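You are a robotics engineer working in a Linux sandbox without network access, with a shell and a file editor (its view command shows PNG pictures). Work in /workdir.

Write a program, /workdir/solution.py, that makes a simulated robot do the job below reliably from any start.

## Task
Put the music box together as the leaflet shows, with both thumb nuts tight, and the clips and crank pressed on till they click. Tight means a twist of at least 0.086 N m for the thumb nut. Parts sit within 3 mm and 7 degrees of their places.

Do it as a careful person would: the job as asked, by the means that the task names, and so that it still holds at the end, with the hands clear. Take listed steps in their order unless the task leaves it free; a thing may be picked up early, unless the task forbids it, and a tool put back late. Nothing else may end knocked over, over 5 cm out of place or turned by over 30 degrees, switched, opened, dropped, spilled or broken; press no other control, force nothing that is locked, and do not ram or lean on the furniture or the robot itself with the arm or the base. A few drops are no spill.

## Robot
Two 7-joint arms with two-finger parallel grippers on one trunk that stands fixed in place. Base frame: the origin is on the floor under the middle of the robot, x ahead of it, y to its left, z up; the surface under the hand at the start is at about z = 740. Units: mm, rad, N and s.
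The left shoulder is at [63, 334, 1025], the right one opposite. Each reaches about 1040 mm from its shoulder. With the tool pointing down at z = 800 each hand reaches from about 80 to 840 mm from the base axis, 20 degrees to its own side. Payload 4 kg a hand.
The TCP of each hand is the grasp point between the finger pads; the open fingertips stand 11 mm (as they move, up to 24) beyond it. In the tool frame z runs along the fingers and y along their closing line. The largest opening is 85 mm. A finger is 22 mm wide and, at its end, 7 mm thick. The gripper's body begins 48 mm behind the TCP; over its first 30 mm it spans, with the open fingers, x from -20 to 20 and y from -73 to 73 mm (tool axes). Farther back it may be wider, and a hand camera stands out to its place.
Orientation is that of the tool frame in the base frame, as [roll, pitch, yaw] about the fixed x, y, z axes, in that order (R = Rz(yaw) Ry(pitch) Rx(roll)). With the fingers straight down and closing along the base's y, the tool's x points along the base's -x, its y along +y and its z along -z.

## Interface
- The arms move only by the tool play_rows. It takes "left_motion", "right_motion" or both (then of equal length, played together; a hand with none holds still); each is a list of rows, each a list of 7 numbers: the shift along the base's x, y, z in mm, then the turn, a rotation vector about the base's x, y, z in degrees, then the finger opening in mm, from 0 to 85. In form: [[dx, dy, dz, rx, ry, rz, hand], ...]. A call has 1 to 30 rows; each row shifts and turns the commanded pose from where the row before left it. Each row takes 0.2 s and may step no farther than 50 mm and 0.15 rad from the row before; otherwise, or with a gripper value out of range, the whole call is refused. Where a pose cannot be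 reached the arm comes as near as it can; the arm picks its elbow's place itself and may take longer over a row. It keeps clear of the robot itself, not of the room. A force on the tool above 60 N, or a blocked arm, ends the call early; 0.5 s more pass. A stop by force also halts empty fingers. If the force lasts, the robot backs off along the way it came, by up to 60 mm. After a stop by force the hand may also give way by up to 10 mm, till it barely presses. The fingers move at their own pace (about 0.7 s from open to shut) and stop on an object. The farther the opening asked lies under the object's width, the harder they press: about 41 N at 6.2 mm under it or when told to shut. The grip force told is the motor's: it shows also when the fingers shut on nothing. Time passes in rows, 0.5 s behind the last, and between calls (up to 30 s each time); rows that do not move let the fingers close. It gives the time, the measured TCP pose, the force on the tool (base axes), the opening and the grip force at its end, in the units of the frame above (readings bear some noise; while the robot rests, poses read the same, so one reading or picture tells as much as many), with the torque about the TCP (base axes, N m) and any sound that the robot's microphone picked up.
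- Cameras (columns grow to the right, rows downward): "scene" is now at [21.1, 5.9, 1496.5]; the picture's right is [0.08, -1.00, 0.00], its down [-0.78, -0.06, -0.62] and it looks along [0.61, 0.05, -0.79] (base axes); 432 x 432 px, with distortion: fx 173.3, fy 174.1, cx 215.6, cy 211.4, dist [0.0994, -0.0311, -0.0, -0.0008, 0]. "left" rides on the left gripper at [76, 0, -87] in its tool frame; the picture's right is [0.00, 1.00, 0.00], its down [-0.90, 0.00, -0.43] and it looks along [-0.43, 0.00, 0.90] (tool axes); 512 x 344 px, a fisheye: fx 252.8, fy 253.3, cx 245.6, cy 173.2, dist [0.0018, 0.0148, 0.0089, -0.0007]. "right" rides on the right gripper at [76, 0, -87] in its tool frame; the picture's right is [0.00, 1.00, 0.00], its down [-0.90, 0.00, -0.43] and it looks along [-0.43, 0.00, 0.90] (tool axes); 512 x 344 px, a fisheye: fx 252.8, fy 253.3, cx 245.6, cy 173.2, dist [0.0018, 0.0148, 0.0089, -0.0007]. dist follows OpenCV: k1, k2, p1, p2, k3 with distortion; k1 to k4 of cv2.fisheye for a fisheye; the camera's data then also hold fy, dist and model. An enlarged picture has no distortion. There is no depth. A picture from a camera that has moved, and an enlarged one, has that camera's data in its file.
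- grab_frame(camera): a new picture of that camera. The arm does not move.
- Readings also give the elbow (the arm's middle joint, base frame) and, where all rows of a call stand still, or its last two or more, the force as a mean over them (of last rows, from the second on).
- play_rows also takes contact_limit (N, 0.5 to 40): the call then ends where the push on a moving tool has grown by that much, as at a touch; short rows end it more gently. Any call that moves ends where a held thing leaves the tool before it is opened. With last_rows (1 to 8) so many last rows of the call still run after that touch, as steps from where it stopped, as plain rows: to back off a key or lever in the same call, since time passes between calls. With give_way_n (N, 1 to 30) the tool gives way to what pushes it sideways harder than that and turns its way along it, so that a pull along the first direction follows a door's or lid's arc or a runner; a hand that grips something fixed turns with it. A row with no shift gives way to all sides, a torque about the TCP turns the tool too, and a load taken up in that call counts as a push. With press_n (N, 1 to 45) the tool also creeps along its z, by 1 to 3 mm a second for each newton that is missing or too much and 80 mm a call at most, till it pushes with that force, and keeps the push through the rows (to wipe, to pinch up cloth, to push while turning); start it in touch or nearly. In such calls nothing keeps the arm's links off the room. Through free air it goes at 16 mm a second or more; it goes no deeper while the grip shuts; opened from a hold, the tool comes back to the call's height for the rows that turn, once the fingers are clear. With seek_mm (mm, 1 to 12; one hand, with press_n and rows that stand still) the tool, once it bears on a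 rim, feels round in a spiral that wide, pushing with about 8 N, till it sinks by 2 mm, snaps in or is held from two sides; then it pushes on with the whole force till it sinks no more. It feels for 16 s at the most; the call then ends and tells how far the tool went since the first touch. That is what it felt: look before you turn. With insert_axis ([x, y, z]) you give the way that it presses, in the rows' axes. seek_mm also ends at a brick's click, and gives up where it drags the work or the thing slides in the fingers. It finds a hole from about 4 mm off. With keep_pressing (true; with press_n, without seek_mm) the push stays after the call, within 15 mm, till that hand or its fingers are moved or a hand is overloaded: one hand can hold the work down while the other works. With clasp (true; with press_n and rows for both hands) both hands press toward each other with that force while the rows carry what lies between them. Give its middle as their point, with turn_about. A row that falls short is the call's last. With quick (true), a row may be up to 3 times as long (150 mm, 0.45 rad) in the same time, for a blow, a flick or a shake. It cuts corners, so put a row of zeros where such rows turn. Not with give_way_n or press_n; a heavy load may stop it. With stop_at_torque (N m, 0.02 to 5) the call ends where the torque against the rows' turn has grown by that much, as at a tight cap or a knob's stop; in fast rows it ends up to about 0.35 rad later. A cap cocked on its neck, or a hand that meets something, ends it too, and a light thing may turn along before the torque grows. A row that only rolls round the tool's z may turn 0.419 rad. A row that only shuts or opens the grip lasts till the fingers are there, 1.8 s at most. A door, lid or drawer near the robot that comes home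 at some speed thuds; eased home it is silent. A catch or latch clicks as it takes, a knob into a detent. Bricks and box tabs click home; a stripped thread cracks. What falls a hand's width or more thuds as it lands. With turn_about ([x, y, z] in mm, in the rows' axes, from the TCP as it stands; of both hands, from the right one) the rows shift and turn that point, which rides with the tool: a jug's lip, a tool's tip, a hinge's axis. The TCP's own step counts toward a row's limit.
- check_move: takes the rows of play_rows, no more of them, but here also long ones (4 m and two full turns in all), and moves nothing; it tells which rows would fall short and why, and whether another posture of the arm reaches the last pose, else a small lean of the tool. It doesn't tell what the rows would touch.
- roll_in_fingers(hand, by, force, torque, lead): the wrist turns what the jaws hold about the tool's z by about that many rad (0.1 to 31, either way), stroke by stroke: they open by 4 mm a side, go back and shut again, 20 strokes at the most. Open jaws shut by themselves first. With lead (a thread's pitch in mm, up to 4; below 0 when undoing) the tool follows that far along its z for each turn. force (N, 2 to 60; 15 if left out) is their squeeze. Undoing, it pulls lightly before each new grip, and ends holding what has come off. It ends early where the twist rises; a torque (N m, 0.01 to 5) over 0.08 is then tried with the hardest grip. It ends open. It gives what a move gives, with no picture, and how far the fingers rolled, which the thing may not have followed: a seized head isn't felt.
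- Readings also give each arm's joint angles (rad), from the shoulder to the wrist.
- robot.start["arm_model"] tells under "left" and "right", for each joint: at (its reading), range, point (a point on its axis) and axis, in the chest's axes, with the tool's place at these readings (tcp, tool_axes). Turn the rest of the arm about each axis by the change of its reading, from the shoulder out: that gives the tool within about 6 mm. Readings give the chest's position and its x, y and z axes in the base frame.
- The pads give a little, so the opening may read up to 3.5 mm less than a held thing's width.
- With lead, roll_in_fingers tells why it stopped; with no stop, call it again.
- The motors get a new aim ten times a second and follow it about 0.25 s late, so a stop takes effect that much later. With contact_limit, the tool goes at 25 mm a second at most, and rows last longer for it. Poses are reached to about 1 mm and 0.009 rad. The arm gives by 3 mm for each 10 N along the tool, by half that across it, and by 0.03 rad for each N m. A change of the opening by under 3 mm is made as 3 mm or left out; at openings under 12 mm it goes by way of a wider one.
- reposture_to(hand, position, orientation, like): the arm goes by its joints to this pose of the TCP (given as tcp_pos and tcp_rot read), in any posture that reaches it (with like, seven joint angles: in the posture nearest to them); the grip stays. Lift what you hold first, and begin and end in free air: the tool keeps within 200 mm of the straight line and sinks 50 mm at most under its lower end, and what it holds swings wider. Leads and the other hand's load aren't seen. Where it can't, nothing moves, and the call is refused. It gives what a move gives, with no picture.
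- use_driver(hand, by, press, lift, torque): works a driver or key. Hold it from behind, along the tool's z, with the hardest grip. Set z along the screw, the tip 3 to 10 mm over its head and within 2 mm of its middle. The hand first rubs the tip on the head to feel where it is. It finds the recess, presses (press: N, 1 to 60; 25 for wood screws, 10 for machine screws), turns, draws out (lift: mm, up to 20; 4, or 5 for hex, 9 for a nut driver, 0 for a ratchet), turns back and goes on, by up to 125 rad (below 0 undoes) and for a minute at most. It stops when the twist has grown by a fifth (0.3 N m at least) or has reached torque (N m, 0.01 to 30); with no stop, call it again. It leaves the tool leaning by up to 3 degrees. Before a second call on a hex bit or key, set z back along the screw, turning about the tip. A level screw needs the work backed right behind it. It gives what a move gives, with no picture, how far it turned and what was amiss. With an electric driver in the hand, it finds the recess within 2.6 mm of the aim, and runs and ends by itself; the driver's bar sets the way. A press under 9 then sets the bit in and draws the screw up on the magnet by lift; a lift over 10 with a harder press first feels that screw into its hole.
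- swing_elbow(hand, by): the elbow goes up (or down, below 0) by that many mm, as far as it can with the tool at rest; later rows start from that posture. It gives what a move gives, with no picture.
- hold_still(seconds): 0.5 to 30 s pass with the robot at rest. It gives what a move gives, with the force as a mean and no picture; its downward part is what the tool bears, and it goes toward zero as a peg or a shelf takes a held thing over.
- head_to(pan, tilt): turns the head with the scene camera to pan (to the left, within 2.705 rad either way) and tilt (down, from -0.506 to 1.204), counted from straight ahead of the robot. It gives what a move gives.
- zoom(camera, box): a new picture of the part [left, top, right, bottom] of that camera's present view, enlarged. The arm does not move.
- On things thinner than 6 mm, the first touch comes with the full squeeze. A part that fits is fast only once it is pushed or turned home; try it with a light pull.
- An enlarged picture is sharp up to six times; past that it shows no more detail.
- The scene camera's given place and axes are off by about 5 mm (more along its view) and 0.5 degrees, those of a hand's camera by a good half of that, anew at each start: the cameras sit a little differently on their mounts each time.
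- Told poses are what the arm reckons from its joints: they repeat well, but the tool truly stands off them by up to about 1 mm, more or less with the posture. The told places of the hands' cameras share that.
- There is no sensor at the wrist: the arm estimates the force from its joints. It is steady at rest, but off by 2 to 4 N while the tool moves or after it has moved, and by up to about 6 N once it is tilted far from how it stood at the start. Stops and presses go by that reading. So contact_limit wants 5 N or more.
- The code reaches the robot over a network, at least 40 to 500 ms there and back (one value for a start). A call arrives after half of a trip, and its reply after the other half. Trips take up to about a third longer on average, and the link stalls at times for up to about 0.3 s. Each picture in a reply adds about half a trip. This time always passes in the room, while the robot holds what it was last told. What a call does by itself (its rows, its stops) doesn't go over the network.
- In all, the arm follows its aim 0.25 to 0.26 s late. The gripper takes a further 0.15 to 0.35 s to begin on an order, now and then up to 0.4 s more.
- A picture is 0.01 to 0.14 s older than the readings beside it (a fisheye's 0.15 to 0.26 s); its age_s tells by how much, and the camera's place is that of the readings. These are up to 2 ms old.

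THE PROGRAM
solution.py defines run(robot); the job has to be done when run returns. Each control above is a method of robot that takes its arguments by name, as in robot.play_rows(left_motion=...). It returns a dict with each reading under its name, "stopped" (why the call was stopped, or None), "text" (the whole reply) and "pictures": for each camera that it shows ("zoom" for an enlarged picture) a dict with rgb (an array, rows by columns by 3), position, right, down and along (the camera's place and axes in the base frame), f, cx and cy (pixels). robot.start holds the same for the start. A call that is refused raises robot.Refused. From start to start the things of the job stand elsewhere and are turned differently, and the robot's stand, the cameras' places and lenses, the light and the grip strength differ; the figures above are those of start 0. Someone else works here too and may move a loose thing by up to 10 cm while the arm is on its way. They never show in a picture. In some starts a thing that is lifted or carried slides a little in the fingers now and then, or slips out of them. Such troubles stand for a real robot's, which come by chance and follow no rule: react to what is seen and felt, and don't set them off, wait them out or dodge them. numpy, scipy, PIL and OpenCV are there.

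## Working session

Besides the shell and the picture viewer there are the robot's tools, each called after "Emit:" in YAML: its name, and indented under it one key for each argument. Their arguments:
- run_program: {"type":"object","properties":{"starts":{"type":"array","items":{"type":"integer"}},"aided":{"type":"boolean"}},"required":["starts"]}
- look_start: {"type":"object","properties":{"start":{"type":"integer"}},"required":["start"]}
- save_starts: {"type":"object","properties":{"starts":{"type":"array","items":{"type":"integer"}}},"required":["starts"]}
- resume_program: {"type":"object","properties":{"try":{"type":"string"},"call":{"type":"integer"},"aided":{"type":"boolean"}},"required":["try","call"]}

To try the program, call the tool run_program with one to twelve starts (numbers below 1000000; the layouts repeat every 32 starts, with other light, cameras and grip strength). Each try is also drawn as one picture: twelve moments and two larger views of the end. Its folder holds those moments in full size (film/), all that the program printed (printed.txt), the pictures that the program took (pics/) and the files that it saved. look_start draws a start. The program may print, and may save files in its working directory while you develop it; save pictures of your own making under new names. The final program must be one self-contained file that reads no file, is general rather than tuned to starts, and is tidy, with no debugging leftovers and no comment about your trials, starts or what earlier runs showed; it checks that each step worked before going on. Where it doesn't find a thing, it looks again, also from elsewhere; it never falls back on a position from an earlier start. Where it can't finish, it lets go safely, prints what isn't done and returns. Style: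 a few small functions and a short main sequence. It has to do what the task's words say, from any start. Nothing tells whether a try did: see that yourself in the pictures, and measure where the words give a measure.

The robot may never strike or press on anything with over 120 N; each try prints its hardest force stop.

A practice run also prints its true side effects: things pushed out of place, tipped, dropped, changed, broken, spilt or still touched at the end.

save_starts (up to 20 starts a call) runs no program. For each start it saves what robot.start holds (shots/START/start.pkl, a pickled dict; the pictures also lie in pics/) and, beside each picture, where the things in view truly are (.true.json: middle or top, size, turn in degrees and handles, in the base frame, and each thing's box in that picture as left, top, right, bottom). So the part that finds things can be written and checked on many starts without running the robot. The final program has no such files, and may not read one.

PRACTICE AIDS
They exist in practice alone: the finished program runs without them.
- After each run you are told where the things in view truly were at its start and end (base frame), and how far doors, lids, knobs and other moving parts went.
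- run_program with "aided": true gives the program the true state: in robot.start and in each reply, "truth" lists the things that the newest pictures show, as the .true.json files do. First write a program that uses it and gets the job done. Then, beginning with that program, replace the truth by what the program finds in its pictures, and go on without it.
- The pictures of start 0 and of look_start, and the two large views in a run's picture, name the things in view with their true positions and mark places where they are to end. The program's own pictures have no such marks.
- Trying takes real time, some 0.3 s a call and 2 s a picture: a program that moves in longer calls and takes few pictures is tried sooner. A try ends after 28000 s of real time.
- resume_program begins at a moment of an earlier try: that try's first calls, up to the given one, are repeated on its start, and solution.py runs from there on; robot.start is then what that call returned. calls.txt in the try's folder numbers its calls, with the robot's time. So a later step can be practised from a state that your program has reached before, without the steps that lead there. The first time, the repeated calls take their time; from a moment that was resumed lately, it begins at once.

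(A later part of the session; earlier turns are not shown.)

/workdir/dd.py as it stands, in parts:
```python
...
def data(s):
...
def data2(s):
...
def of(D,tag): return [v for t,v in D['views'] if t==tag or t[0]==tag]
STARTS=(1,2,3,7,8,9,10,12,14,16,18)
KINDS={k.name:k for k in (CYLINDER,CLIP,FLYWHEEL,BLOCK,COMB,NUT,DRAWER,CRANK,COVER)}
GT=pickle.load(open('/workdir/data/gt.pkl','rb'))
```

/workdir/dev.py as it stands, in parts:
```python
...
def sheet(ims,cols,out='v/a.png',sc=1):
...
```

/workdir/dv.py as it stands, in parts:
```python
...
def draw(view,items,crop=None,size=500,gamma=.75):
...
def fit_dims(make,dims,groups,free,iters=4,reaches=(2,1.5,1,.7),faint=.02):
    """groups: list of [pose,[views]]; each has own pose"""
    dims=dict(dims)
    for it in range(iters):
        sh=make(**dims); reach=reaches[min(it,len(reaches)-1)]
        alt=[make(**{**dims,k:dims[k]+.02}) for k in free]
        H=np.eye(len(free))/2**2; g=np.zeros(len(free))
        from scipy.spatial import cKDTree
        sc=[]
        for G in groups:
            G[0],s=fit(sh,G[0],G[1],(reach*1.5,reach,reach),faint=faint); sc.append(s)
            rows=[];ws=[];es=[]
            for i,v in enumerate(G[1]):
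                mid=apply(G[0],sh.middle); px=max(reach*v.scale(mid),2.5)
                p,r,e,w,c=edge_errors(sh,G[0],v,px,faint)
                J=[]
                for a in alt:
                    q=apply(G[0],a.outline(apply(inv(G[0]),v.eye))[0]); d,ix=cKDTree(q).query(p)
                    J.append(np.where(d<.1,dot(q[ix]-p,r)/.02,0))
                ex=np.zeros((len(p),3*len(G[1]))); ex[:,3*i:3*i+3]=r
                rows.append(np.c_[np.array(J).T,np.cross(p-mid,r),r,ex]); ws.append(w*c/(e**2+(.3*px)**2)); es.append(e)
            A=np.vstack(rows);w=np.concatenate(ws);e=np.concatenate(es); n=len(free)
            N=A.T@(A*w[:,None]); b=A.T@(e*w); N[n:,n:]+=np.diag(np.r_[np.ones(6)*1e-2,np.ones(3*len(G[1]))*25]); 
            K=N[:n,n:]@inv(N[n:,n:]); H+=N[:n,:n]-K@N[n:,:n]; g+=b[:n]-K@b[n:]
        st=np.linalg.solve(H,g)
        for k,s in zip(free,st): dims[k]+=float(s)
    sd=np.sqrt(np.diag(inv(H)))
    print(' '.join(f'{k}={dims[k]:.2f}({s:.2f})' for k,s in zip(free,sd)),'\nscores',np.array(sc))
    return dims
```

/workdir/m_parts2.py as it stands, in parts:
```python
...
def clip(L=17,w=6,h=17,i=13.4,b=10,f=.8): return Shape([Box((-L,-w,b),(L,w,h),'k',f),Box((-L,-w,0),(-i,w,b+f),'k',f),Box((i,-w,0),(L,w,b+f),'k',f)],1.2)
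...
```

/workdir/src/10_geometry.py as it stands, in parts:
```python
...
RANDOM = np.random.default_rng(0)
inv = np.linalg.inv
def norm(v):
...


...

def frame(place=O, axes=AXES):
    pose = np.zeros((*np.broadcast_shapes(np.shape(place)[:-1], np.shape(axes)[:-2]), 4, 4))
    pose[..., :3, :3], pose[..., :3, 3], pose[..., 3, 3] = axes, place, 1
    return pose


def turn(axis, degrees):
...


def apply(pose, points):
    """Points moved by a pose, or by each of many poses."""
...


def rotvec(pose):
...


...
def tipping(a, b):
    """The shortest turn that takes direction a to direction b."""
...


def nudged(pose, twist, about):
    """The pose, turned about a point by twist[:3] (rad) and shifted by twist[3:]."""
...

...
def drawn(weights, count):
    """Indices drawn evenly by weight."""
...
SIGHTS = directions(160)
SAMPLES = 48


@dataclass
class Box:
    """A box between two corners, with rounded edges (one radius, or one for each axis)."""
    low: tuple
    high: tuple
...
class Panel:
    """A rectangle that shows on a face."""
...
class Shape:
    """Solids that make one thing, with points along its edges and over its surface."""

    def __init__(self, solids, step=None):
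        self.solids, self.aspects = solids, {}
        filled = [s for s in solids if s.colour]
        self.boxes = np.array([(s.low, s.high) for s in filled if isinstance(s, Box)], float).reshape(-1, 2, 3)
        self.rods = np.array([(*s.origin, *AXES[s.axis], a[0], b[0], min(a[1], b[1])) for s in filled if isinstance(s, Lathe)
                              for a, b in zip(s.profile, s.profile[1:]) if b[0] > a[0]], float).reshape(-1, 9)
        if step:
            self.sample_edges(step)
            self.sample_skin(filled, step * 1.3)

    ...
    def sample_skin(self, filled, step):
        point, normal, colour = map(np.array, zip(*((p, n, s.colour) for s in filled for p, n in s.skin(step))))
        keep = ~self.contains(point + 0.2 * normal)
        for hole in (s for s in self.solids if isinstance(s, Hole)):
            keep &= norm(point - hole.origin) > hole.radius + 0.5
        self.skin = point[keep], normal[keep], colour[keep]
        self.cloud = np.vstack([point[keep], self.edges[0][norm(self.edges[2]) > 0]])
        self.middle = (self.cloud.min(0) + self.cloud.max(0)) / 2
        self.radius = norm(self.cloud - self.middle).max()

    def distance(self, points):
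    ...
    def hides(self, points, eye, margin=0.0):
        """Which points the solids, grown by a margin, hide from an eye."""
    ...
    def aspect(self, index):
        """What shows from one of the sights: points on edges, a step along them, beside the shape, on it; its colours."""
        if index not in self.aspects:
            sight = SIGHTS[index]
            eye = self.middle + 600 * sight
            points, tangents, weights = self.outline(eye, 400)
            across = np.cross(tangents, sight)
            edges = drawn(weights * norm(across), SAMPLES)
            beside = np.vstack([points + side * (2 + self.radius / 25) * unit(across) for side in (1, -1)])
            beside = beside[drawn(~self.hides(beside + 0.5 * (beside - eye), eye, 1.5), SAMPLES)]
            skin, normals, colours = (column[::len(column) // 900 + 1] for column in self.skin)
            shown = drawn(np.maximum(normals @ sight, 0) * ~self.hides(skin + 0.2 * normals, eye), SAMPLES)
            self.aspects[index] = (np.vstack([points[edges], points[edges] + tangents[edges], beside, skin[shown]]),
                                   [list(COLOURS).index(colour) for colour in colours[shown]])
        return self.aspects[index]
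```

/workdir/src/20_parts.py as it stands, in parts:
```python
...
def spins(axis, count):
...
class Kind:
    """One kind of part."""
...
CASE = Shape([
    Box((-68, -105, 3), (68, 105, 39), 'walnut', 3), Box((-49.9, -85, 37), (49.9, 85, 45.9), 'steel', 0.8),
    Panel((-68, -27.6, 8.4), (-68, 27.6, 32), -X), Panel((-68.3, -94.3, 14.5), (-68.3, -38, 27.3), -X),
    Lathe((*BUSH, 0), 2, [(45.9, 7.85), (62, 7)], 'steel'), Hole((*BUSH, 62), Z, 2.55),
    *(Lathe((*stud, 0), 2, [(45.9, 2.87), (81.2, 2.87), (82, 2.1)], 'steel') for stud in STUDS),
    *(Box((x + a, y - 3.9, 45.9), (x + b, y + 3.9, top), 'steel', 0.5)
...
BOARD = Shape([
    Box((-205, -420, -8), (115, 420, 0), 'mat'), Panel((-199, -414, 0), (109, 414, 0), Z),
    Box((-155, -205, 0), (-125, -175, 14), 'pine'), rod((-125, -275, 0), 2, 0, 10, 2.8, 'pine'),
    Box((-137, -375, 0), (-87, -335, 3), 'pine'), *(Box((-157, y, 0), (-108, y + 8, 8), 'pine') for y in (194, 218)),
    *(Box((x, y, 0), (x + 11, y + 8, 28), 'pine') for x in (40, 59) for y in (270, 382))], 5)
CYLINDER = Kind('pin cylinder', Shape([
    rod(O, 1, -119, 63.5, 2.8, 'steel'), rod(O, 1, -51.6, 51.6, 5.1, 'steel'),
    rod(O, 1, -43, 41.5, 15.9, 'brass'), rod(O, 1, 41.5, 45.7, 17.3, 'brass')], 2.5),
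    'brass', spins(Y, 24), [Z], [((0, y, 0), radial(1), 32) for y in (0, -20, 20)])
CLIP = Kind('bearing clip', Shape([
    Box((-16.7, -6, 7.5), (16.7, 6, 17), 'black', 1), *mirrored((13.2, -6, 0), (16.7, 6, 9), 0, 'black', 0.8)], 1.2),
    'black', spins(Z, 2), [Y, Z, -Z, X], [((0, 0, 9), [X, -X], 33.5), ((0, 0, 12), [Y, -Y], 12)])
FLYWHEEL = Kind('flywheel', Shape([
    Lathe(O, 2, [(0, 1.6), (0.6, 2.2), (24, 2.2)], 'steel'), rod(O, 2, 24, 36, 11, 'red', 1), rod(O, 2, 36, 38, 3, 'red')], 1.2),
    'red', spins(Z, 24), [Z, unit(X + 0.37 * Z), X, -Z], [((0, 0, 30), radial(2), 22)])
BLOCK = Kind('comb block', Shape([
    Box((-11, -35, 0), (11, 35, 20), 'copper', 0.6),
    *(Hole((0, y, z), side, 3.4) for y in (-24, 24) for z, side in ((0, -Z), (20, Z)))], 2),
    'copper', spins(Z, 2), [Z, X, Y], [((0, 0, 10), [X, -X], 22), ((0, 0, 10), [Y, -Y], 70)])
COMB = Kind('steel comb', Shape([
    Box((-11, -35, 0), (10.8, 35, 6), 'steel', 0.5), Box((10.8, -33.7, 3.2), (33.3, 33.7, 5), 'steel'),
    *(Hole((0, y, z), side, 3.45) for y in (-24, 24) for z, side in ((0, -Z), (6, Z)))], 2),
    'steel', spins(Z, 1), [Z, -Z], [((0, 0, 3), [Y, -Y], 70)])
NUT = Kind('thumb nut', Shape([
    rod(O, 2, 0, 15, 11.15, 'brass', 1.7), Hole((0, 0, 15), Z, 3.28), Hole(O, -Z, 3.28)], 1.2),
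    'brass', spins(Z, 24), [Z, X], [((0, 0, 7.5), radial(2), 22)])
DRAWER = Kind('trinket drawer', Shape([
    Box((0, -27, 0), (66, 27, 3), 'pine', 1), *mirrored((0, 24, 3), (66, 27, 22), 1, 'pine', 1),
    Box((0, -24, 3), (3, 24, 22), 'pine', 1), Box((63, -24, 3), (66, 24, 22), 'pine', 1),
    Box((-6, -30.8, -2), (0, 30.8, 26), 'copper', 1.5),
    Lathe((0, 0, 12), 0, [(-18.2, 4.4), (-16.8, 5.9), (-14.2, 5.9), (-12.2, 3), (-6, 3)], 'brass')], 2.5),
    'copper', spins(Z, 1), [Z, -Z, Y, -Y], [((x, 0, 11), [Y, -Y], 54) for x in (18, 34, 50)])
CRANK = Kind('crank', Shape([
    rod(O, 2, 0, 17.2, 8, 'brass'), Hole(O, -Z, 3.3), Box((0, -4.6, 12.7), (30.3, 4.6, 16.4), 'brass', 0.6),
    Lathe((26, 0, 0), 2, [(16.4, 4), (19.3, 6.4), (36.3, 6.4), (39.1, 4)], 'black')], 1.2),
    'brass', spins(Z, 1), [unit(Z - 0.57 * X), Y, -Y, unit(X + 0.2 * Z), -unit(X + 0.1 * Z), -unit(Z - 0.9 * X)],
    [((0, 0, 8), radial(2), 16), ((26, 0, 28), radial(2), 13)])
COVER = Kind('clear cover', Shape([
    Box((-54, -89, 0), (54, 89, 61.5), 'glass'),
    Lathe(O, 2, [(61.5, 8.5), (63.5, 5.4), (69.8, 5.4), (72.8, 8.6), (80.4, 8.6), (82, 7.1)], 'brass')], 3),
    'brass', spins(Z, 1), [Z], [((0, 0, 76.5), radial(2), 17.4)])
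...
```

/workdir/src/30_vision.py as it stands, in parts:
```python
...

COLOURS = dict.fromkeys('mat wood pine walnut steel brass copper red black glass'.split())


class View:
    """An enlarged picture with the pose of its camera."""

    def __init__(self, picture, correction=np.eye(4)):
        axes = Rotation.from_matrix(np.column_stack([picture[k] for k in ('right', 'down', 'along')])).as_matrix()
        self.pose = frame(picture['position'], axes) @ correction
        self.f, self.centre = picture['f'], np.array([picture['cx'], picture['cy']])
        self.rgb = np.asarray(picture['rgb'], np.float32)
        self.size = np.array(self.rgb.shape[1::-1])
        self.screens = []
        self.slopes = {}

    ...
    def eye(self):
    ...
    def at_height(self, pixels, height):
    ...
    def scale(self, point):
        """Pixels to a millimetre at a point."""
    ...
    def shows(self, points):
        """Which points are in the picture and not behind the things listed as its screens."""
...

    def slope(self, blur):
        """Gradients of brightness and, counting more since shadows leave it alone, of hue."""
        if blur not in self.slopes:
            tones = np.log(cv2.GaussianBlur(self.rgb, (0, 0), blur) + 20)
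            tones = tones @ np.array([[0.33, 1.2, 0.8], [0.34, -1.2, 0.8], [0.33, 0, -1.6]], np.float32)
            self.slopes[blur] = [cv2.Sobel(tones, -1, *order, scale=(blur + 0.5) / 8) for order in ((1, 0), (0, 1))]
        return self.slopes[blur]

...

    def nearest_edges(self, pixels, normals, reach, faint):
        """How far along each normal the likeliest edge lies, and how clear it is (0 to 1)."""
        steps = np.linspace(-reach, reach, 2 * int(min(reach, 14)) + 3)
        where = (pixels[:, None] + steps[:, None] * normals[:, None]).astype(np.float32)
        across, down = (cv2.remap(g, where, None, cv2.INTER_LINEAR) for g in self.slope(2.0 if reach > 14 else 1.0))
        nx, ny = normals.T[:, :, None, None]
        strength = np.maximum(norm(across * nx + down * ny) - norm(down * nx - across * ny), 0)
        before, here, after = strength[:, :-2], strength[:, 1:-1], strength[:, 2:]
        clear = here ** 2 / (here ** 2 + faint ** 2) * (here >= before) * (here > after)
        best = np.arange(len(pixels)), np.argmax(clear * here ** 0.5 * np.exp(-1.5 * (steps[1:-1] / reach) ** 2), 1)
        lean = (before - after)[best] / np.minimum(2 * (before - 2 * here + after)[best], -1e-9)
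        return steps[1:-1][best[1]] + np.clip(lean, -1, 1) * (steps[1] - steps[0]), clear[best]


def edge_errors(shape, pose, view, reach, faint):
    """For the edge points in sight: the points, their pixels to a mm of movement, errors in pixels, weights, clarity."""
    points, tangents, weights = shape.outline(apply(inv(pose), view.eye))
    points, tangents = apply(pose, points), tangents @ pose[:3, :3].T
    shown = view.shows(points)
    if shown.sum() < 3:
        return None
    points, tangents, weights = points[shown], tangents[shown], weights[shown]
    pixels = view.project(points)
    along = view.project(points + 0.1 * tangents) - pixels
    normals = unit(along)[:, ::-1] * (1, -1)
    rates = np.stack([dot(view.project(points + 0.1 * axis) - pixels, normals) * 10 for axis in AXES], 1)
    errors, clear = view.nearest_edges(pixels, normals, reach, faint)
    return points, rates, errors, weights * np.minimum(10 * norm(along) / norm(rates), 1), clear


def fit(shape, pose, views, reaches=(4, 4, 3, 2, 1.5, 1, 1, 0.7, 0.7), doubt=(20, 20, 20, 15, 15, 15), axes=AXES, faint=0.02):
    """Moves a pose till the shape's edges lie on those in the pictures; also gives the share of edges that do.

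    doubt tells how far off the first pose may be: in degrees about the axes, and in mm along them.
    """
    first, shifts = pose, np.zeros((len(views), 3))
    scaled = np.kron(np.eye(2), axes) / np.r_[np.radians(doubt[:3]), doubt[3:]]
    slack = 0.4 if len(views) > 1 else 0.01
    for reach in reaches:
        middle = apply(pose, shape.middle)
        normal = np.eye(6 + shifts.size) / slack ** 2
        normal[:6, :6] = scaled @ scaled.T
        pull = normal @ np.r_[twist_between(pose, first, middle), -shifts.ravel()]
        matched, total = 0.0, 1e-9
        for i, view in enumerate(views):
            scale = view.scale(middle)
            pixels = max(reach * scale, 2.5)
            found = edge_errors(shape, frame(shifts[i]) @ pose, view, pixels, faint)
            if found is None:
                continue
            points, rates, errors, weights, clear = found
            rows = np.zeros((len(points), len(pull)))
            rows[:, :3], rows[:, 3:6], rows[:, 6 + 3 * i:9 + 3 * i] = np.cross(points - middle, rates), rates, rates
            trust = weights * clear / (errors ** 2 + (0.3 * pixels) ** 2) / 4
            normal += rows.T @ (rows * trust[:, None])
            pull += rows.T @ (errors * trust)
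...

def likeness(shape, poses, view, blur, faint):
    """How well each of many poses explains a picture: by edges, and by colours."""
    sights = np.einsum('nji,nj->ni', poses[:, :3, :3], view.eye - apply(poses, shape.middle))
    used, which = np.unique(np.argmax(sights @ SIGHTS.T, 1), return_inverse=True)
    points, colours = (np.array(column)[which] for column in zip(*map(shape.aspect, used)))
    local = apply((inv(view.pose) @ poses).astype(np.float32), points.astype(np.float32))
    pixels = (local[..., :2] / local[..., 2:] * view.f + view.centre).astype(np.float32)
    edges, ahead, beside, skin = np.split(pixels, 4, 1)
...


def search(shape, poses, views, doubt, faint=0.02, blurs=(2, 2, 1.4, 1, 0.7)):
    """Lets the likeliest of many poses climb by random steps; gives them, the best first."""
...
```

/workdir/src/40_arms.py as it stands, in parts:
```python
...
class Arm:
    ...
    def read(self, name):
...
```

View /workdir/v/a.png

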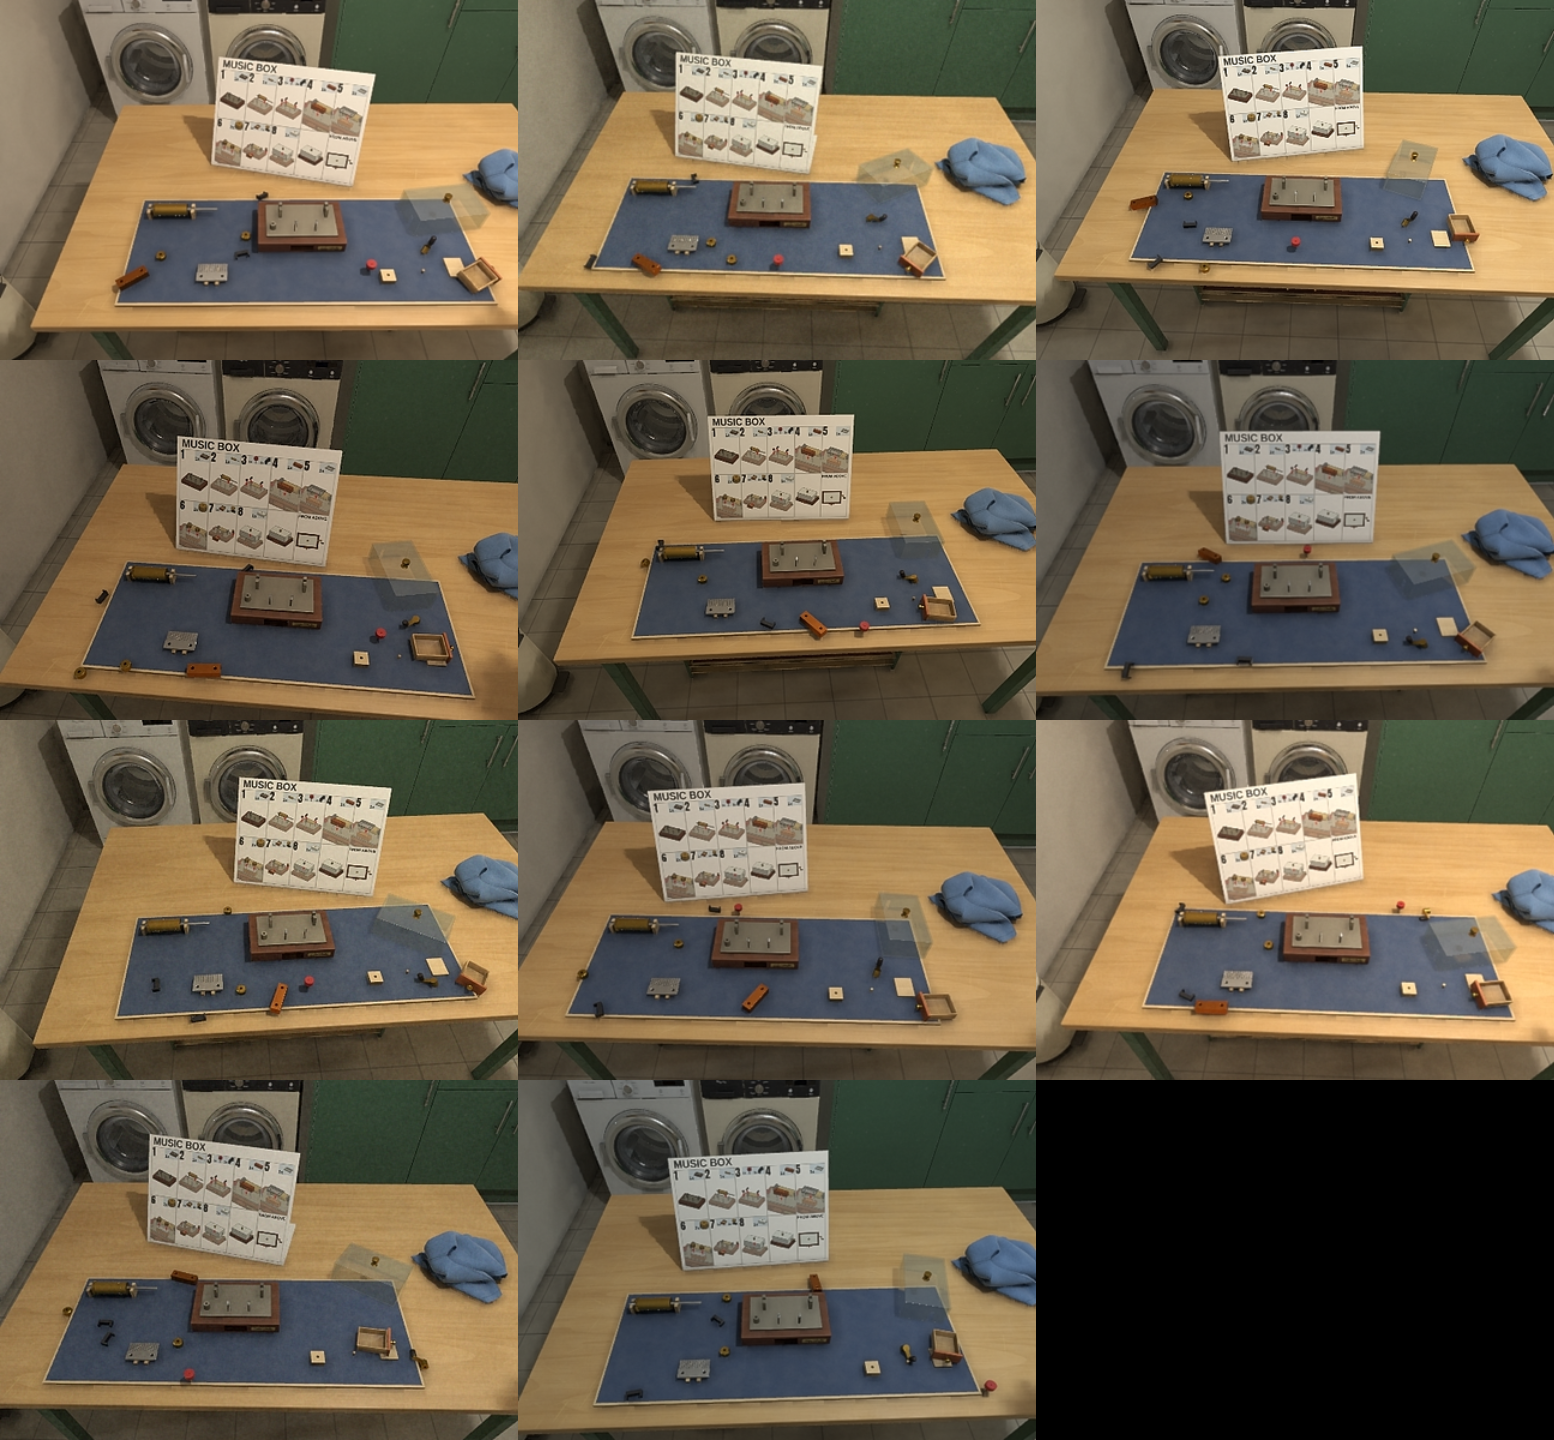

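```bash
cd /workdir && rm -f v/a.png; cat > t.py <<'E'
from dd import *
def leaf(w=210,h=297): return Shape([Box((0,-w,0),(2,w,h),'steel')],8)
G=[];ims=[]
for s in STARTS:
    D=data2(s); K=D['case']; V=of(D,'wide'); n=4000; sh=leaf()
    P=K@frame(np.c_[RANDOM.uniform(140,280,n),RANDOM.uniform(-200,200,n),np.zeros(n)-8])@turn(Z,RANDOM.uniform(-25,25,n))@turn(Y,28)
    P,sc=search(sh,P,V,(1,1,1,6,6,1),blurs=(12,9,6,4))
    p,sc=fit(sh,P[0],V,(12,8,6,4),doubt=(1,3,3,20,20,1)); G.append([p,of(D,'mid')+of(D,'over')[1:2]])
d=fit_dims(leaf,dict(w=210,h=297),G,['w','h'],reaches=(6,4,3,2))
for s,g in zip(STARTS,G):
    q=inv(data(s)['case'])@g[0]; print(s,q[:3,3],Rotation.from_matrix(q[:3,:3]).as_euler('xyz',degrees=True))
E
python3 t.py
```

```text
w=210.78(0.13) h=301.18(0.17) 
scores [0.99 0.84 0.84 0.99 0.97 0.98 0.98 0.98 0.99 0.91 0.99]
1 [211.04  40.98  -3.06] [ -0.02  30.51 -13.38]
2 [180.54  99.18  -6.24] [ 0.64 30.48 -8.03]
3 [214.21   9.73  -6.64] [-0.22 35.92 10.47]
7 [155.46  86.58  -2.86] [ 0.06 30.49 -4.63]
8 [212.88  40.85  -8.07] [-0.19 29.97 -2.06]
9 [181.52 -16.14  -2.98] [ 0.27 30.23  0.03]
10 [204.29 -62.19  -7.74] [ -0.35  29.99 -12.93]
12 [194.91  69.54  -1.46] [ 0.09 30.95  7.84]
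14 [197.7   80.36  -2.14] [ 0.08 29.95 17.47]
16 [217.89  83.45  -2.5 ] [  0.17  30.13 -13.3 ]
18 [211.95  72.7   -3.72] [ 0.17 30.06  3.63]
```

```bash
cd /workdir && python3 - <<'E'
p='src/10_geometry.py'; s=open(p).read()
a=s.index("            skin, normals, colours = (column[::"); b=s.index("        return self.aspects[index]")
s=s[:a]+'''            skin, normals, colours = (column[::len(column) // 900 + 1] for column in self.skin)
            facing = np.maximum(normals @ sight, 0) * ~self.hides(skin + 0.2 * normals, eye)
            shown = drawn(facing / np.sqrt(np.bincount(colours, facing)[colours] + 1), SAMPLES)
            self.aspects[index] = np.vstack([points[edges], points[edges] + tangents[edges], beside, skin[shown]]), colours[shown]
'''+s[b:]
s=s.replace('''        self.skin = point[keep], normal[keep], colour[keep]
        self.cloud = np.vstack([point[keep], self.edges[0][norm(self.edges[2]) > 0]])
''','''        self.cloud = np.vstack([point[keep], self.edges[0][norm(self.edges[2]) > 0]])
        keep &= colour != 'glass'
        self.skin = point[keep], normal[keep], np.array([list(COLOURS).index(name) for name in colour[keep]])
''')
s=s.replace("SAMPLES = 48\n",'''SAMPLES = 48
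COLOURS = {  # least and most brightness, red over green and green over blue: logarithms, counted from the mat's
    'mat': ((-9, -0.1, -0.1), (0.4, 0.07, 0.11)), 'pine': ((-0.9, 0.2, 0.4), (9, 0.42, 0.7)),
    'black': ((-9, 0.03, 0.11), (-0.1, 0.28, 0.38)), 'steel': ((-0.1, 0.03, 0.11), (9, 0.22, 0.4)),
    'brass': ((-9, 0.1, 0.7), (9, 0.48, 9)), 'copper': ((-9, 0.46, 0.45), (9, 0.9, 9)),
    'walnut': ((-9, 0.3, 0.25), (0.4, 0.55, 0.55)), 'red': ((-9, 0.62, 0), (9, 9, 0.45))}
''')
open(p,'w').write(s)

p='src/30_vision.py'; s=open(p).read()
s=s.replace("COLOURS = dict.fromkeys('mat wood pine walnut steel brass copper red black glass'.split())\n\n\n","")
s=s.replace('''    def __init__(self, picture, correction=np.eye(4)):''','''    def __init__(self, picture):''').replace(" @ correction\n","\n")
s=s.replace('''    def slope(self''','''    @cached_property
    def colours(self):
        """For each pixel, one bit for each of the colours that it may be."""
        tones = np.log(cv2.GaussianBlur(self.rgb, (0, 0), 0.7) + 8) @ np.array([[1 / 3, 1, 0], [1 / 3, -1, 1], [1 / 3, 0, -1]])
        usual_mat = np.array([4.35, -0.09, -0.14])
        mat = (np.abs(tones - usual_mat) < (0.7, 0.1, 0.12)).all(-1)
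        tones -= np.median(tones[mat], 0) if mat.mean() > 0.02 else usual_mat
        return sum(cv2.inRange(tones, *np.array(ends, float)) & 1 << bit for bit, ends in enumerate(COLOURS.values()))

    def slope(self''')
a=s.index("def likeness")
s=s[:a]+'''def likeness(shape, poses, view, blur, colour=None):
    """How well each of many poses explains a picture, from 0 to 1: by its edges and, if one is named, by colour."""
    def at(image, pixels):
        return cv2.remap(image, pixels, None, cv2.INTER_NEAREST)

    sights = np.einsum('nji,nj->ni', poses[:, :3, :3], view.eye - apply(poses, shape.middle))
    used, which = np.unique(np.argmax(sights @ SIGHTS.T, 1), return_inverse=True)
    points, colours = (np.array(column)[which] for column in zip(*map(shape.aspect, used)))
    local = apply((inv(view.pose) @ poses).astype(np.float32), points.astype(np.float32))
    edges, ahead, beside, skin = np.split((local[..., :2] / local[..., 2:] * view.f + view.centre).astype(np.float32), 4, 1)
    dx, dy = np.moveaxis(ahead - edges, -1, 0)
    ridges = at(view.ridges(round(max(blur * view.scale(apply(poses[0], shape.middle)), 1)), shape.faint), edges)
    score = np.clip((ridges[..., 0] * (dx * dx - dy * dy) + ridges[..., 1] * 2 * dx * dy) / (dx * dx + dy * dy + 1e-9), 0, 1)
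    if colour:
        spilt = at(view.colours, beside) >> list(COLOURS).index(colour) & 1
        score = 0.55 * score + 0.45 * (at(view.colours, skin) >> colours & 1) - 0.45 * spilt
    return score.mean(1)


def search(shape, poses, views, steps, blurs, colour=None):
    """Lets the likeliest of many poses climb by ever smaller random steps (degrees and mm); gives the best, and its score."""
    def rate(poses, blur):
        return sum(likeness(shape, poses, view, blur, colour) for view in views) / len(views)

    poses = poses[np.argsort(-rate(poses, blurs[0]))]
    for stage, blur in enumerate(blurs):
        poses = np.repeat(poses[:int(60 * 0.6 ** stage)], 30, 0)
        twists = RANDOM.normal(size=(len(poses), 6)) * np.r_[np.radians(steps[:3]), steps[3:]] * 0.7 ** stage
        twists[::30] = 0
        poses = nudged(poses, twists, apply(poses, shape.middle))
        scores = rate(poses, blur).reshape(-1, 30)
        order = np.argsort(-scores.max(1))
        poses = poses[30 * order + scores.argmax(1)[order]]
    return poses[0], scores.max()


def lying(kind, up, count, level):
    """Poses of a thing that lies on a level with one of its directions up, turned and leaning at random."""
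    rest = tipping(up, Z)
    rest = frame(Z * (level - apply(rest, kind.shape.cloud)[:, 2].min())) @ rest
    leans = np.c_[RANDOM.normal(size=(count, 2)) * 3 / kind.shape.radius, np.zeros((count, 4))]
    return turn(Z, RANDOM.uniform(0, 360, count)) @ nudged(rest, leans, apply(rest, kind.shape.middle))


def patches(view, colour, level, area):
    """The pixels of each patch of a colour that lies, unscreened, over an area (its low and high corner)."""
    mask = cv2.morphologyEx(view.colours >> list(COLOURS).index(colour) & 1, cv2.MORPH_OPEN, np.ones((3, 3)))
    pixels = np.argwhere(mask)[:, ::-1]
    places = view.at_height(pixels, level + 8)
    pixels = pixels[view.shows(places) & ((places[:, :2] > area[0]) & (places[:, :2] < area[1])).all(1)]
    labels = cv2.connectedComponents(cv2.dilate(mask, np.ones((3, 3))))[1][pixels[:, 1], pixels[:, 0]]
    return [pixels[labels == label] for label in np.unique(labels)]


def spot(kind, view, level, area):
    """Yields a likely pose, and its score, for each patch in a picture that has a kind's colour."""
    shape, count = kind.shape, 1200
    tinted = shape.skin[0][shape.skin[2] == list(COLOURS).index(kind.colour)]
    sizes, step = np.sort(np.ptp(tinted, axis=0)), max(1.5, shape.radius / 40)
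    for pixels in patches(view, kind.colour, level, area):
        if 0.06 < len(pixels) / view.scale(view.at_height(pixels.mean(0), level)) ** 2 / sizes[1:].prod() < 4:
            poses = np.concatenate([lying(kind, up, count, level) for up in kind.ups])
            middles = apply(poses, tinted.mean(0))
            aims = RANDOM.choice(pixels, (2, len(poses))).mean(0)
            poses = frame(view.at_height(aims, middles[:, 2:]) - middles) @ poses
            steps = np.r_[np.array([1, 1, 1.5]) * 100 / shape.radius, step, step, 0.2]
            yield search(shape, poses, [view], steps, step * np.array([1.5, 1.2, 0.9, 0.7, 0.7]), kind.colour)


'''
s=s.replace("def edge_errors(shape, pose, view, reach, faint):","def edge_errors(shape, pose, view, reach):").replace("normals, reach, faint)\n    return points","normals, reach, shape.faint)\n    return points")
s=s.replace(", axes=AXES, faint=0.02):",", axes=AXES):").replace("view, pixels, faint)","view, pixels)")
open(p,'w').write(s)
p='src/10_geometry.py'; s=open(p).read()
s=s.replace('''    def __init__(self, solids, step=None):
        self.solids, self.aspects = solids, {}''','''    def __init__(self, solids, step=None, faint=0.02):
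        self.solids, self.faint, self.aspects = solids, faint, {}''').replace('''with points along its edges and over its surface."""''','''with points along its edges and over its surface; edges under faint count little."""''')
open(p,'w').write(s)
p='src/20_parts.py'; s=open(p).read()
s=s.replace("(82, 7.1)], 'brass')], 3),","(82, 7.1)], 'brass')], 2.5, faint=0.008),")
s=s.replace("CYLINDER = Kind","LEAFLET = Shape([Box((0, -210.5, 0), (2, 210.5, 301), 'steel')], 5)\nCYLINDER = Kind")
open(p,'w').write(s)
s=open('dv.py').read().replace(",faint=faint","").replace("px,faint)","px)"); open('dv.py','w').write(s)
E
cat > t.py <<'E'
from dd import *
import time
AREA=np.array([(-270,-560),(215,560)])
for s in STARTS:
    D=data2(s); K=D['case']; V=of(D,'head'); t0=time.time()
    W=of(D,'wide')[0]; W.pose=frame((0,0,-748))@W.told
    b=max(spot(Kind('b',BOARD,'mat',[],[Z],[]),W,0,np.array([(250,-700),(1000,700)])),key=lambda f:f[1]); q=inv(D['case_head'])@frame((0,0,748))@b[0]
    W.pose=inv(D['case_head'])@W.told
    l=max(spot(Kind('l',LEAFLET,'steel',[],[turn(Y,-30)[:3,2]],[]),W,-4,np.array([(120,-600),(1200,600)])),key=lambda f:f[1])
    print(s,'board %.2f'%b[1],q[:3,3].round(),np.degrees(rotvec(q)).round(),'leaf %.2f'%l[1],l[0][:3,3].round())
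    for v in V: v.pose=inv(K)@v.pose; v.screens=[(CASE,np.eye(4),2),(LEAFLET,l[0],5)]
    for k in KINDS.values():
        F=sorted((f for v in V for f in spot(k,v,-2,AREA)),key=lambda f:-f[1])
        T=np.array([apply(inv(K)@p,k.shape.middle) for n,c,p,sc in GT[s] if n==k.name])
        d=np.array([norm(T-apply(p,k.shape.middle)) for p,sc in F]); sc=np.array([f[1] for f in F])
        print('  %s'%k.name[-4:],*['%.2f'%max(sc[d[:,i]<12],default=0) for i in range(len(T))],'|%.2f'%max(sc[d.min(1)>=12],default=0),end='')
    print(' %.0fs'%(time.time()-t0))
E
python3 t.py
```

```text
1 board 0.68 [ 1.  3. -0.] [ 0.  1. -1.] leaf 0.70 [211.  38.  -4.]
  nder 0.81 |0.42  clip 0.58 0.66 |0.66  heel 0.85 |0.00  lock 0.83 |0.32  comb 0.00 |0.73   nut 0.74 0.75 |0.66  awer 0.63 |0.39  rank 0.69 |0.57  over 0.85 |0.52 4s
2 board 0.66 [-19.   5.  14.] [0. 1. 3.] leaf 0.66 [174. 100.  -3.]
  nder 0.76 |0.36  clip 0.77 0.54 |0.67  heel 0.85 |0.00  lock 0.85 |0.53  comb 0.00 |0.72   nut 0.72 0.74 |0.65  awer 0.73 |0.44  rank 0.73 |0.58  over 0.84 |0.51 3s
3 board 0.60 [-83. -14.  -0.] [   1.   -1. -180.] leaf 0.65 [212.   5.  -5.]
  nder 0.00 |0.72  clip 0.62 0.68 |0.58  heel 0.85 |0.00  lock 0.00 |0.76  comb 0.00 |0.71   nut 0.70 0.72 |0.63  awer 0.67 |0.57  rank 0.67 |0.55  over 0.80 |0.50 3s
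7 board 0.70 [-4. -2.  4.] [1. 0. 3.] leaf 0.57 [156.  96.  -2.]
  nder 0.75 |0.39  clip 0.53 0.60 |0.46  heel 0.85 |0.00  lock 0.89 |0.40  comb 0.00 |0.71   nut 0.00 0.75 |0.59  awer 0.79 |0.44  rank 0.68 |0.55  over 0.75 |0.53 3s
8 board 0.67 [-19.   2.  19.] [-1.  0. -0.] leaf 0.65 [202.  38.  -4.]
  nder 0.76 |0.34  clip 0.55 0.72 |0.52  heel 0.73 |0.00  lock 0.87 |0.46  comb 0.00 |0.72   nut 0.76 0.72 |0.68  awer 0.74 |0.42  rank 0.77 |0.59  over 0.84 |0.50 3s
9 board 0.69 [-5. -5.  3.] [ 0. -1. -0.] leaf 0.74 [188.  -9.  -5.]
  nder 0.00 |0.75  clip 0.77 0.69 |0.58  heel 0.00 |0.75  lock 0.74 |0.58  comb 0.00 |0.74   nut 0.70 0.79 |0.70  awer 0.73 |0.47  rank 0.74 |0.62  over 0.87 |0.55 3s
10 board 0.59 [-15.  -3.  17.] [1. 0. 4.] leaf 0.47 [213. -53.  -2.]
  nder 0.79 |0.42  clip 0.73 0.66 |0.58  heel 0.84 |0.00  lock 0.88 |0.49  comb 0.00 |0.73   nut 0.74 0.72 |0.65  awer 0.52 |0.43  rank 0.77 |0.60  over 0.85 |0.52 3s
12 board 0.65 [-12.   8.   7.] [-0.  0.  3.] leaf 0.74 [199.  69.  -4.]
  nder 0.00 |0.76  clip 0.55 0.64 |0.66  heel 0.00 |0.74  lock 0.85 |0.55  comb 0.00 |0.74   nut 0.76 0.75 |0.64  awer 0.69 |0.31  rank 0.69 |0.56  over 0.83 |0.52 3s
14 board 0.76 [-8. -3.  5.] [0. 1. 1.] leaf 0.75 [199.  86.  -4.]
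  nder 0.81 |0.48  clip 0.64 0.55 |0.55  heel 0.00 |0.72  lock 0.87 |0.59  comb 0.00 |0.74   nut 0.76 0.74 |0.69  awer 0.71 |0.50  rank 0.59 |0.60  over 0.82 |0.51 3s
16 board 0.73 [-5.  4.  1.] [ 1. -0.  2.] leaf 0.68 [220.  81.  -4.]
  nder 0.00 |0.77  clip 0.61 0.66 |0.49  heel 0.85 |0.00  lock 0.76 |0.40  comb 0.00 |0.73   nut 0.71 0.65 |0.60  awer 0.77 |0.47  rank 0.00 |0.62  over 0.81 |0.50 3s
18 board 0.67 [-14.   1.   9.] [-1.  1. -1.] leaf 0.59 [199.  66.  -3.]
  nder 0.00 |0.81  clip 0.61 0.70 |0.53Traceback (most recent call last):
  File "/workdir/t.py", line 16, in <module>
    print('  %s'%k.name[-4:],*['%.2f'%max(sc[d[:,i]<12],default=0) for i in range(len(T))],'|%.2f'%max(sc[d.min(1)>=12],default=0),end='')
                                             ~^^^^^
IndexError: too many indices for array: array is 1-dimensional, but 2 were indexed
```

```bash
cd /workdir && python3 - <<'E'
p='src/30_vision.py'; s=open(p).read()
a=s.index("def lying(")
s=s[:a]+'''def resting(shape, up):
    """The pose in which a shape lies on the plane z = 0, its middle over the origin, with one of its directions up."""
    pose = tipping(up, Z) @ frame(-shape.middle)
    return frame(-Z * apply(pose, shape.cloud)[:, 2].min()) @ pose


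def scattered(shape, up, count=1200):
    """Such poses turned at random, and leaning a little."""
    rest, leans = resting(shape, up), np.c_[RANDOM.normal(size=(count, 2)) * 3 / shape.radius, np.zeros((count, 4))]
    return turn(Z, RANDOM.uniform(0, 360, count)) @ nudged(rest, leans, apply(rest, shape.middle))


def patches(view, colour, area):
    """The pixels of each patch of a colour that shows, unscreened, over a level area between two corners."""
    mask = cv2.morphologyEx(view.colours >> list(COLOURS).index(colour) & 1, cv2.MORPH_OPEN, np.ones((3, 3)))
    pixels = np.argwhere(mask)[:, ::-1]
    places = view.at_height(pixels, area[0][2] + 10)
    pixels = pixels[view.shows(places) & ((places > area[0]) & (places < area[1]))[:, :2].all(1)]
    labels = cv2.connectedComponents(cv2.dilate(mask, np.ones((3, 3))))[1][pixels[:, 1], pixels[:, 0]]
    return [pixels[labels == label] for label in np.unique(labels)]


def spot(shape, colour, ups, view, area):
    """Yields a pose and a score for each patch of a shape's colour in a picture, and each way that it may lie."""
    tinted = shape.skin[0][shape.skin[2] == list(COLOURS).index(colour)]
    face, step = np.sort(np.ptp(tinted, axis=0))[1:].prod(), max(1.5, shape.radius / 40)
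    steps = np.r_[np.array([60, 60, 100]) * step / shape.radius, step, step, 0.3]
    for pixels, up in itertools.product(patches(view, colour, area), ups):
        if 0.06 < len(pixels) / view.scale(view.at_height(pixels.mean(0), area[0][2])) ** 2 / face < 4:
            poses = frame(Z * area[0][2]) @ scattered(shape, up)
            middles, aims = apply(poses, tinted.mean(0)), RANDOM.choice(pixels, (3, len(poses))).mean(0)
            poses = frame(view.at_height(aims, middles[:, 2:]) - middles) @ poses
            pose, _ = search(shape, poses, [view], steps, step * np.array([1.5, 1.2, 0.9, 0.7]), colour)
            pose, score = fit(shape, pose, [view], step * np.array([2, 2, 1.5, 1, 1]), 5 * steps)
            yield pose, 0.3 * score + 0.7 * likeness(shape, pose[None], view, 0, colour)[0]


'''
open(p,'w').write(s)
E
cat > t.py <<'E'
from dd import *
import time
AREA=np.array([(-270,-560,-2),(215,560,0)])
STAND=Shape(CASE.solids+BOARD.solids,4)
def best(F): return max(F,key=lambda f:f[1])
ims=[]
for s in STARTS:
    D=data2(s); K=D['case']; V=of(D,'head'); t0=time.time()
    W=of(D,'wide')[0]; T=frame((0,0,-748)); W.pose=T@W.told
    b=best(spot(CASE,'walnut',[Z],W,np.array([(350,-400,0),(950,400,0)])))
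    b=best(fit(STAND,b[0]@t,[W],(20,16,12,9,6,6),(1,1,8,20,20,8)) for t in spins(Z,2)); T=inv(b[0])@T
    for v in V: v.pose=T@v.told
    c=fit(STAND,np.eye(4),V,(8,6,4,3,2,2),(1,1,2,10,10,10)); T=inv(c[0])@T; q=T@K
    W.pose=T@W.told
    l=best(spot(LEAFLET,'steel',[turn(Y,-30)[:3,2]],W,np.array([(120,-600,-4),(1200,600,0)])))
    print(s,'board %.2f %.2f'%(b[1],c[1]),q[:3,3].round(),np.degrees(rotvec(q)).round(1),'leaf %.2f'%l[1],l[0][:3,3].round())
    scr=[(CASE,np.eye(4),2),(LEAFLET,l[0],5)]
    for v in V: v.pose=T@v.told; v.screens=scr
    for k in (CYLINDER,COMB,BLOCK,DRAWER,COVER,FLYWHEEL,CRANK,NUT,CLIP):
        F=sorted((f for v in V for f in spot(k.shape,k.colour,k.ups,v,AREA)),key=lambda f:-f[1])
        G=np.array([apply(inv(K)@p,k.shape.middle) for n,c,p,sc in GT[s] if n==k.name])
        if not F: print('  none',k.name,end=''); continue
        d=np.array([norm(G-apply(p,k.shape.middle)) for p,sc in F]); sc=np.array([f[1] for f in F])
        print('  %s'%k.name[-4:],*['%.2f'%max(sc[d[:,i]<16],default=0) for i in range(len(G))],'|%.2f'%max(sc[d.min(1)>=16+k.shape.radius],default=0),end='')
        if k is COVER: scr.append((Shape(k.shape.solids[1:]),F[0][0],4))
        elif k not in(NUT,CLIP): scr.append((k.shape,F[0][0],4))
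    print(' %.0fs'%(time.time()-t0))
E
python3 t.py
```

```text
1 board 0.68 0.52 [-3.  2. -4.] [ 0.2 -0.7  0.1] leaf 0.81 [208.  41.   2.]
  nder 0.74 |0.33  comb 0.70 |0.47  lock 0.78 |0.29  awer 0.69 |0.32  over 0.82 |0.39  heel 0.81 |0.00  rank 0.67 |0.48   nut 0.75 0.74 |0.00  clip 0.59 0.70 |0.50 6s
2 board 0.69 0.46 [-6. -2. 13.] [ 0.  -2.  -0.3] leaf 0.63 [193. 102.  -5.]
  nder 0.70 |0.27  comb 0.74 |0.48  lock 0.84 |0.52  awer 0.74 |0.33  over 0.84 |0.42  heel 0.72 |0.00  rank 0.71 |0.50   nut 0.73 0.70 |0.00  clip 0.70 0.58 |0.46 5s
3 board 0.71 0.49 [-14.  14.  13.] [ 0.2 -1.9  0.7] leaf 0.64 [230.  16.  -8.]
  nder 0.72 |0.33  comb 0.73 |0.49  lock 0.82 |0.47  awer 0.71 |0.54  over 0.85 |0.35  heel 0.82 |0.00  rank 0.69 |0.46   nut 0.71 0.78 |0.00  clip 0.69 0.68 |0.49 4s
7 board 0.70 0.67 [ 0. -7. -3.] [-0.  -0.4  0.1] leaf 0.79 [153.  87.   1.]
  nder 0.71 |0.28  comb 0.72 |0.47  lock 0.89 |0.34  awer 0.76 |0.42  over 0.72 |0.38  heel 0.82 |0.00  rank 0.71 |0.47   nut 0.58 0.77 |0.00  clip 0.54 0.57 |0.51 4s
8 board 0.70 0.45 [-4.  3. 16.] [ 0.1 -1.8 -0.3] leaf 0.64 [215.  33.  -1.]
  nder 0.74 |0.23  comb 0.72 |0.51  lock 0.88 |0.40  awer 0.70 |0.00  over 0.83 |0.40  heel 0.72 |0.00  rank 0.76 |0.49   nut 0.80 0.74 |0.00  clip 0.50 0.71 |0.51 4s
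9 board 0.67 0.53 [-4. -4. -2.] [-0.3 -0.9 -0.1] leaf 0.81 [175. -16.   5.]
  nder 0.66 |0.32  comb 0.73 |0.40  lock 0.84 |0.46  awer 0.72 |0.36  over 0.85 |0.43  heel 0.73 |0.00  rank 0.69 |0.48   nut 0.74 0.77 |0.00  clip 0.75 0.64 |0.48 4s
10 board 0.72 0.52 [-2.  1. 12.] [ 0.2 -1.2 -0.4] leaf 0.80 [199. -61.   3.]
  nder 0.76 |0.29  comb 0.73 |0.47  lock 0.87 |0.47  awer 0.62 |0.00  over 0.79 |0.44  heel 0.82 |0.00  rank 0.76 |0.50   nut 0.77 0.74 |0.00  clip 0.69 0.68 |0.54 4s
12 board 0.69 0.56 [ 3. -1.  2.] [-0.3 -0.6  0.1] leaf 0.81 [192.  69.   3.]
  nder 0.70 |0.36  comb 0.75 |0.49  lock 0.78 |0.46  awer 0.66 |0.00  over 0.84 |0.48  heel 0.75 |0.00  rank 0.68 |0.49   nut 0.78 0.77 |0.00  clip 0.62 0.64 |0.51 4s
14 board 0.67 0.53 [-4.  5.  1.] [-0.2 -0.7  0.3] leaf 0.75 [198.  83.   0.]
  nder 0.69 |0.35  comb 0.71 |0.46  lock 0.86 |0.53  awer 0.68 |0.41  over 0.80 |0.39  heel 0.70 |0.00  rank 0.55 |0.49   nut 0.73 0.76 |0.00  clip 0.59 0.55 |0.45 5s
16 board 0.68 0.50 [ 2. -9. -2.] [-0.1  0.2 -1.2] leaf 0.73 [215.  81.   2.]
  nder 0.73 |0.26  comb 0.73 |0.42  lock 0.79 |0.35  awer 0.76 |0.38  over 0.78 |0.46  heel 0.72 |0.00  rank 0.66 |0.51   nut 0.75 0.66 |0.00  clip 0.64 0.67 |0.41 5s
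18 board 0.68 0.68 [-8.  5.  3.] [ 0.2 -0.  -0.2] leaf 0.84 [208.  72.   2.]
  nder 0.68 |0.38  comb 0.72 |0.44  lock 0.77 |0.50  awer 0.70 |0.00  over 0.81 |0.41  none flywheel  rank 0.68 |0.49   nut 0.77 0.73 |0.00  clip 0.65 0.73 |0.46 4s
```

```bash
cd /workdir && cat > t2.py <<'E'
from dd import *
def board(x0=-205,x1=115,y=420,top=0,f=1,m0=-199,m1=109,my=414,mz=0):
    return Shape([Box((x0, -y, -8), (x1, y, top-.3), 'mat',f), Panel((m0, -my, mz), (m1, my, mz), Z),*BOARD.solids[2:],*CASE.solids],6)
G=[]
for s in (3,7,12,16,18):
    D=data2(s); G.append([D['case'],of(D,'over')[:2]]); G.append([D['case'],of(D,'head')])
for g in G: g[0]=fit(board(),g[0],g[1],(8,6,4,3,2),(.5,.5,.5,5,5,5))[0]
d=fit_dims(board,dict(x0=-205,x1=115,y=420,top=0,f=1,m0=-199,m1=109,my=414,mz=0),G,'x0 x1 y m0 m1 my'.split(),reaches=(3,2,2,1.5))
sheet([draw(v,[(board(**d),g[0])],size=600) for g in G[:2] for v in g[1]],3)
E
python3 t2.py
```

```text
x0=-205.18(0.05) x1=114.14(0.05) y=419.62(0.06) m0=-198.70(0.05) m1=108.46(0.05) my=413.64(0.06) 
scores [0.83 0.45 0.81 0.81 0.83 0.78 0.83 0.78 0.88 0.82]
```

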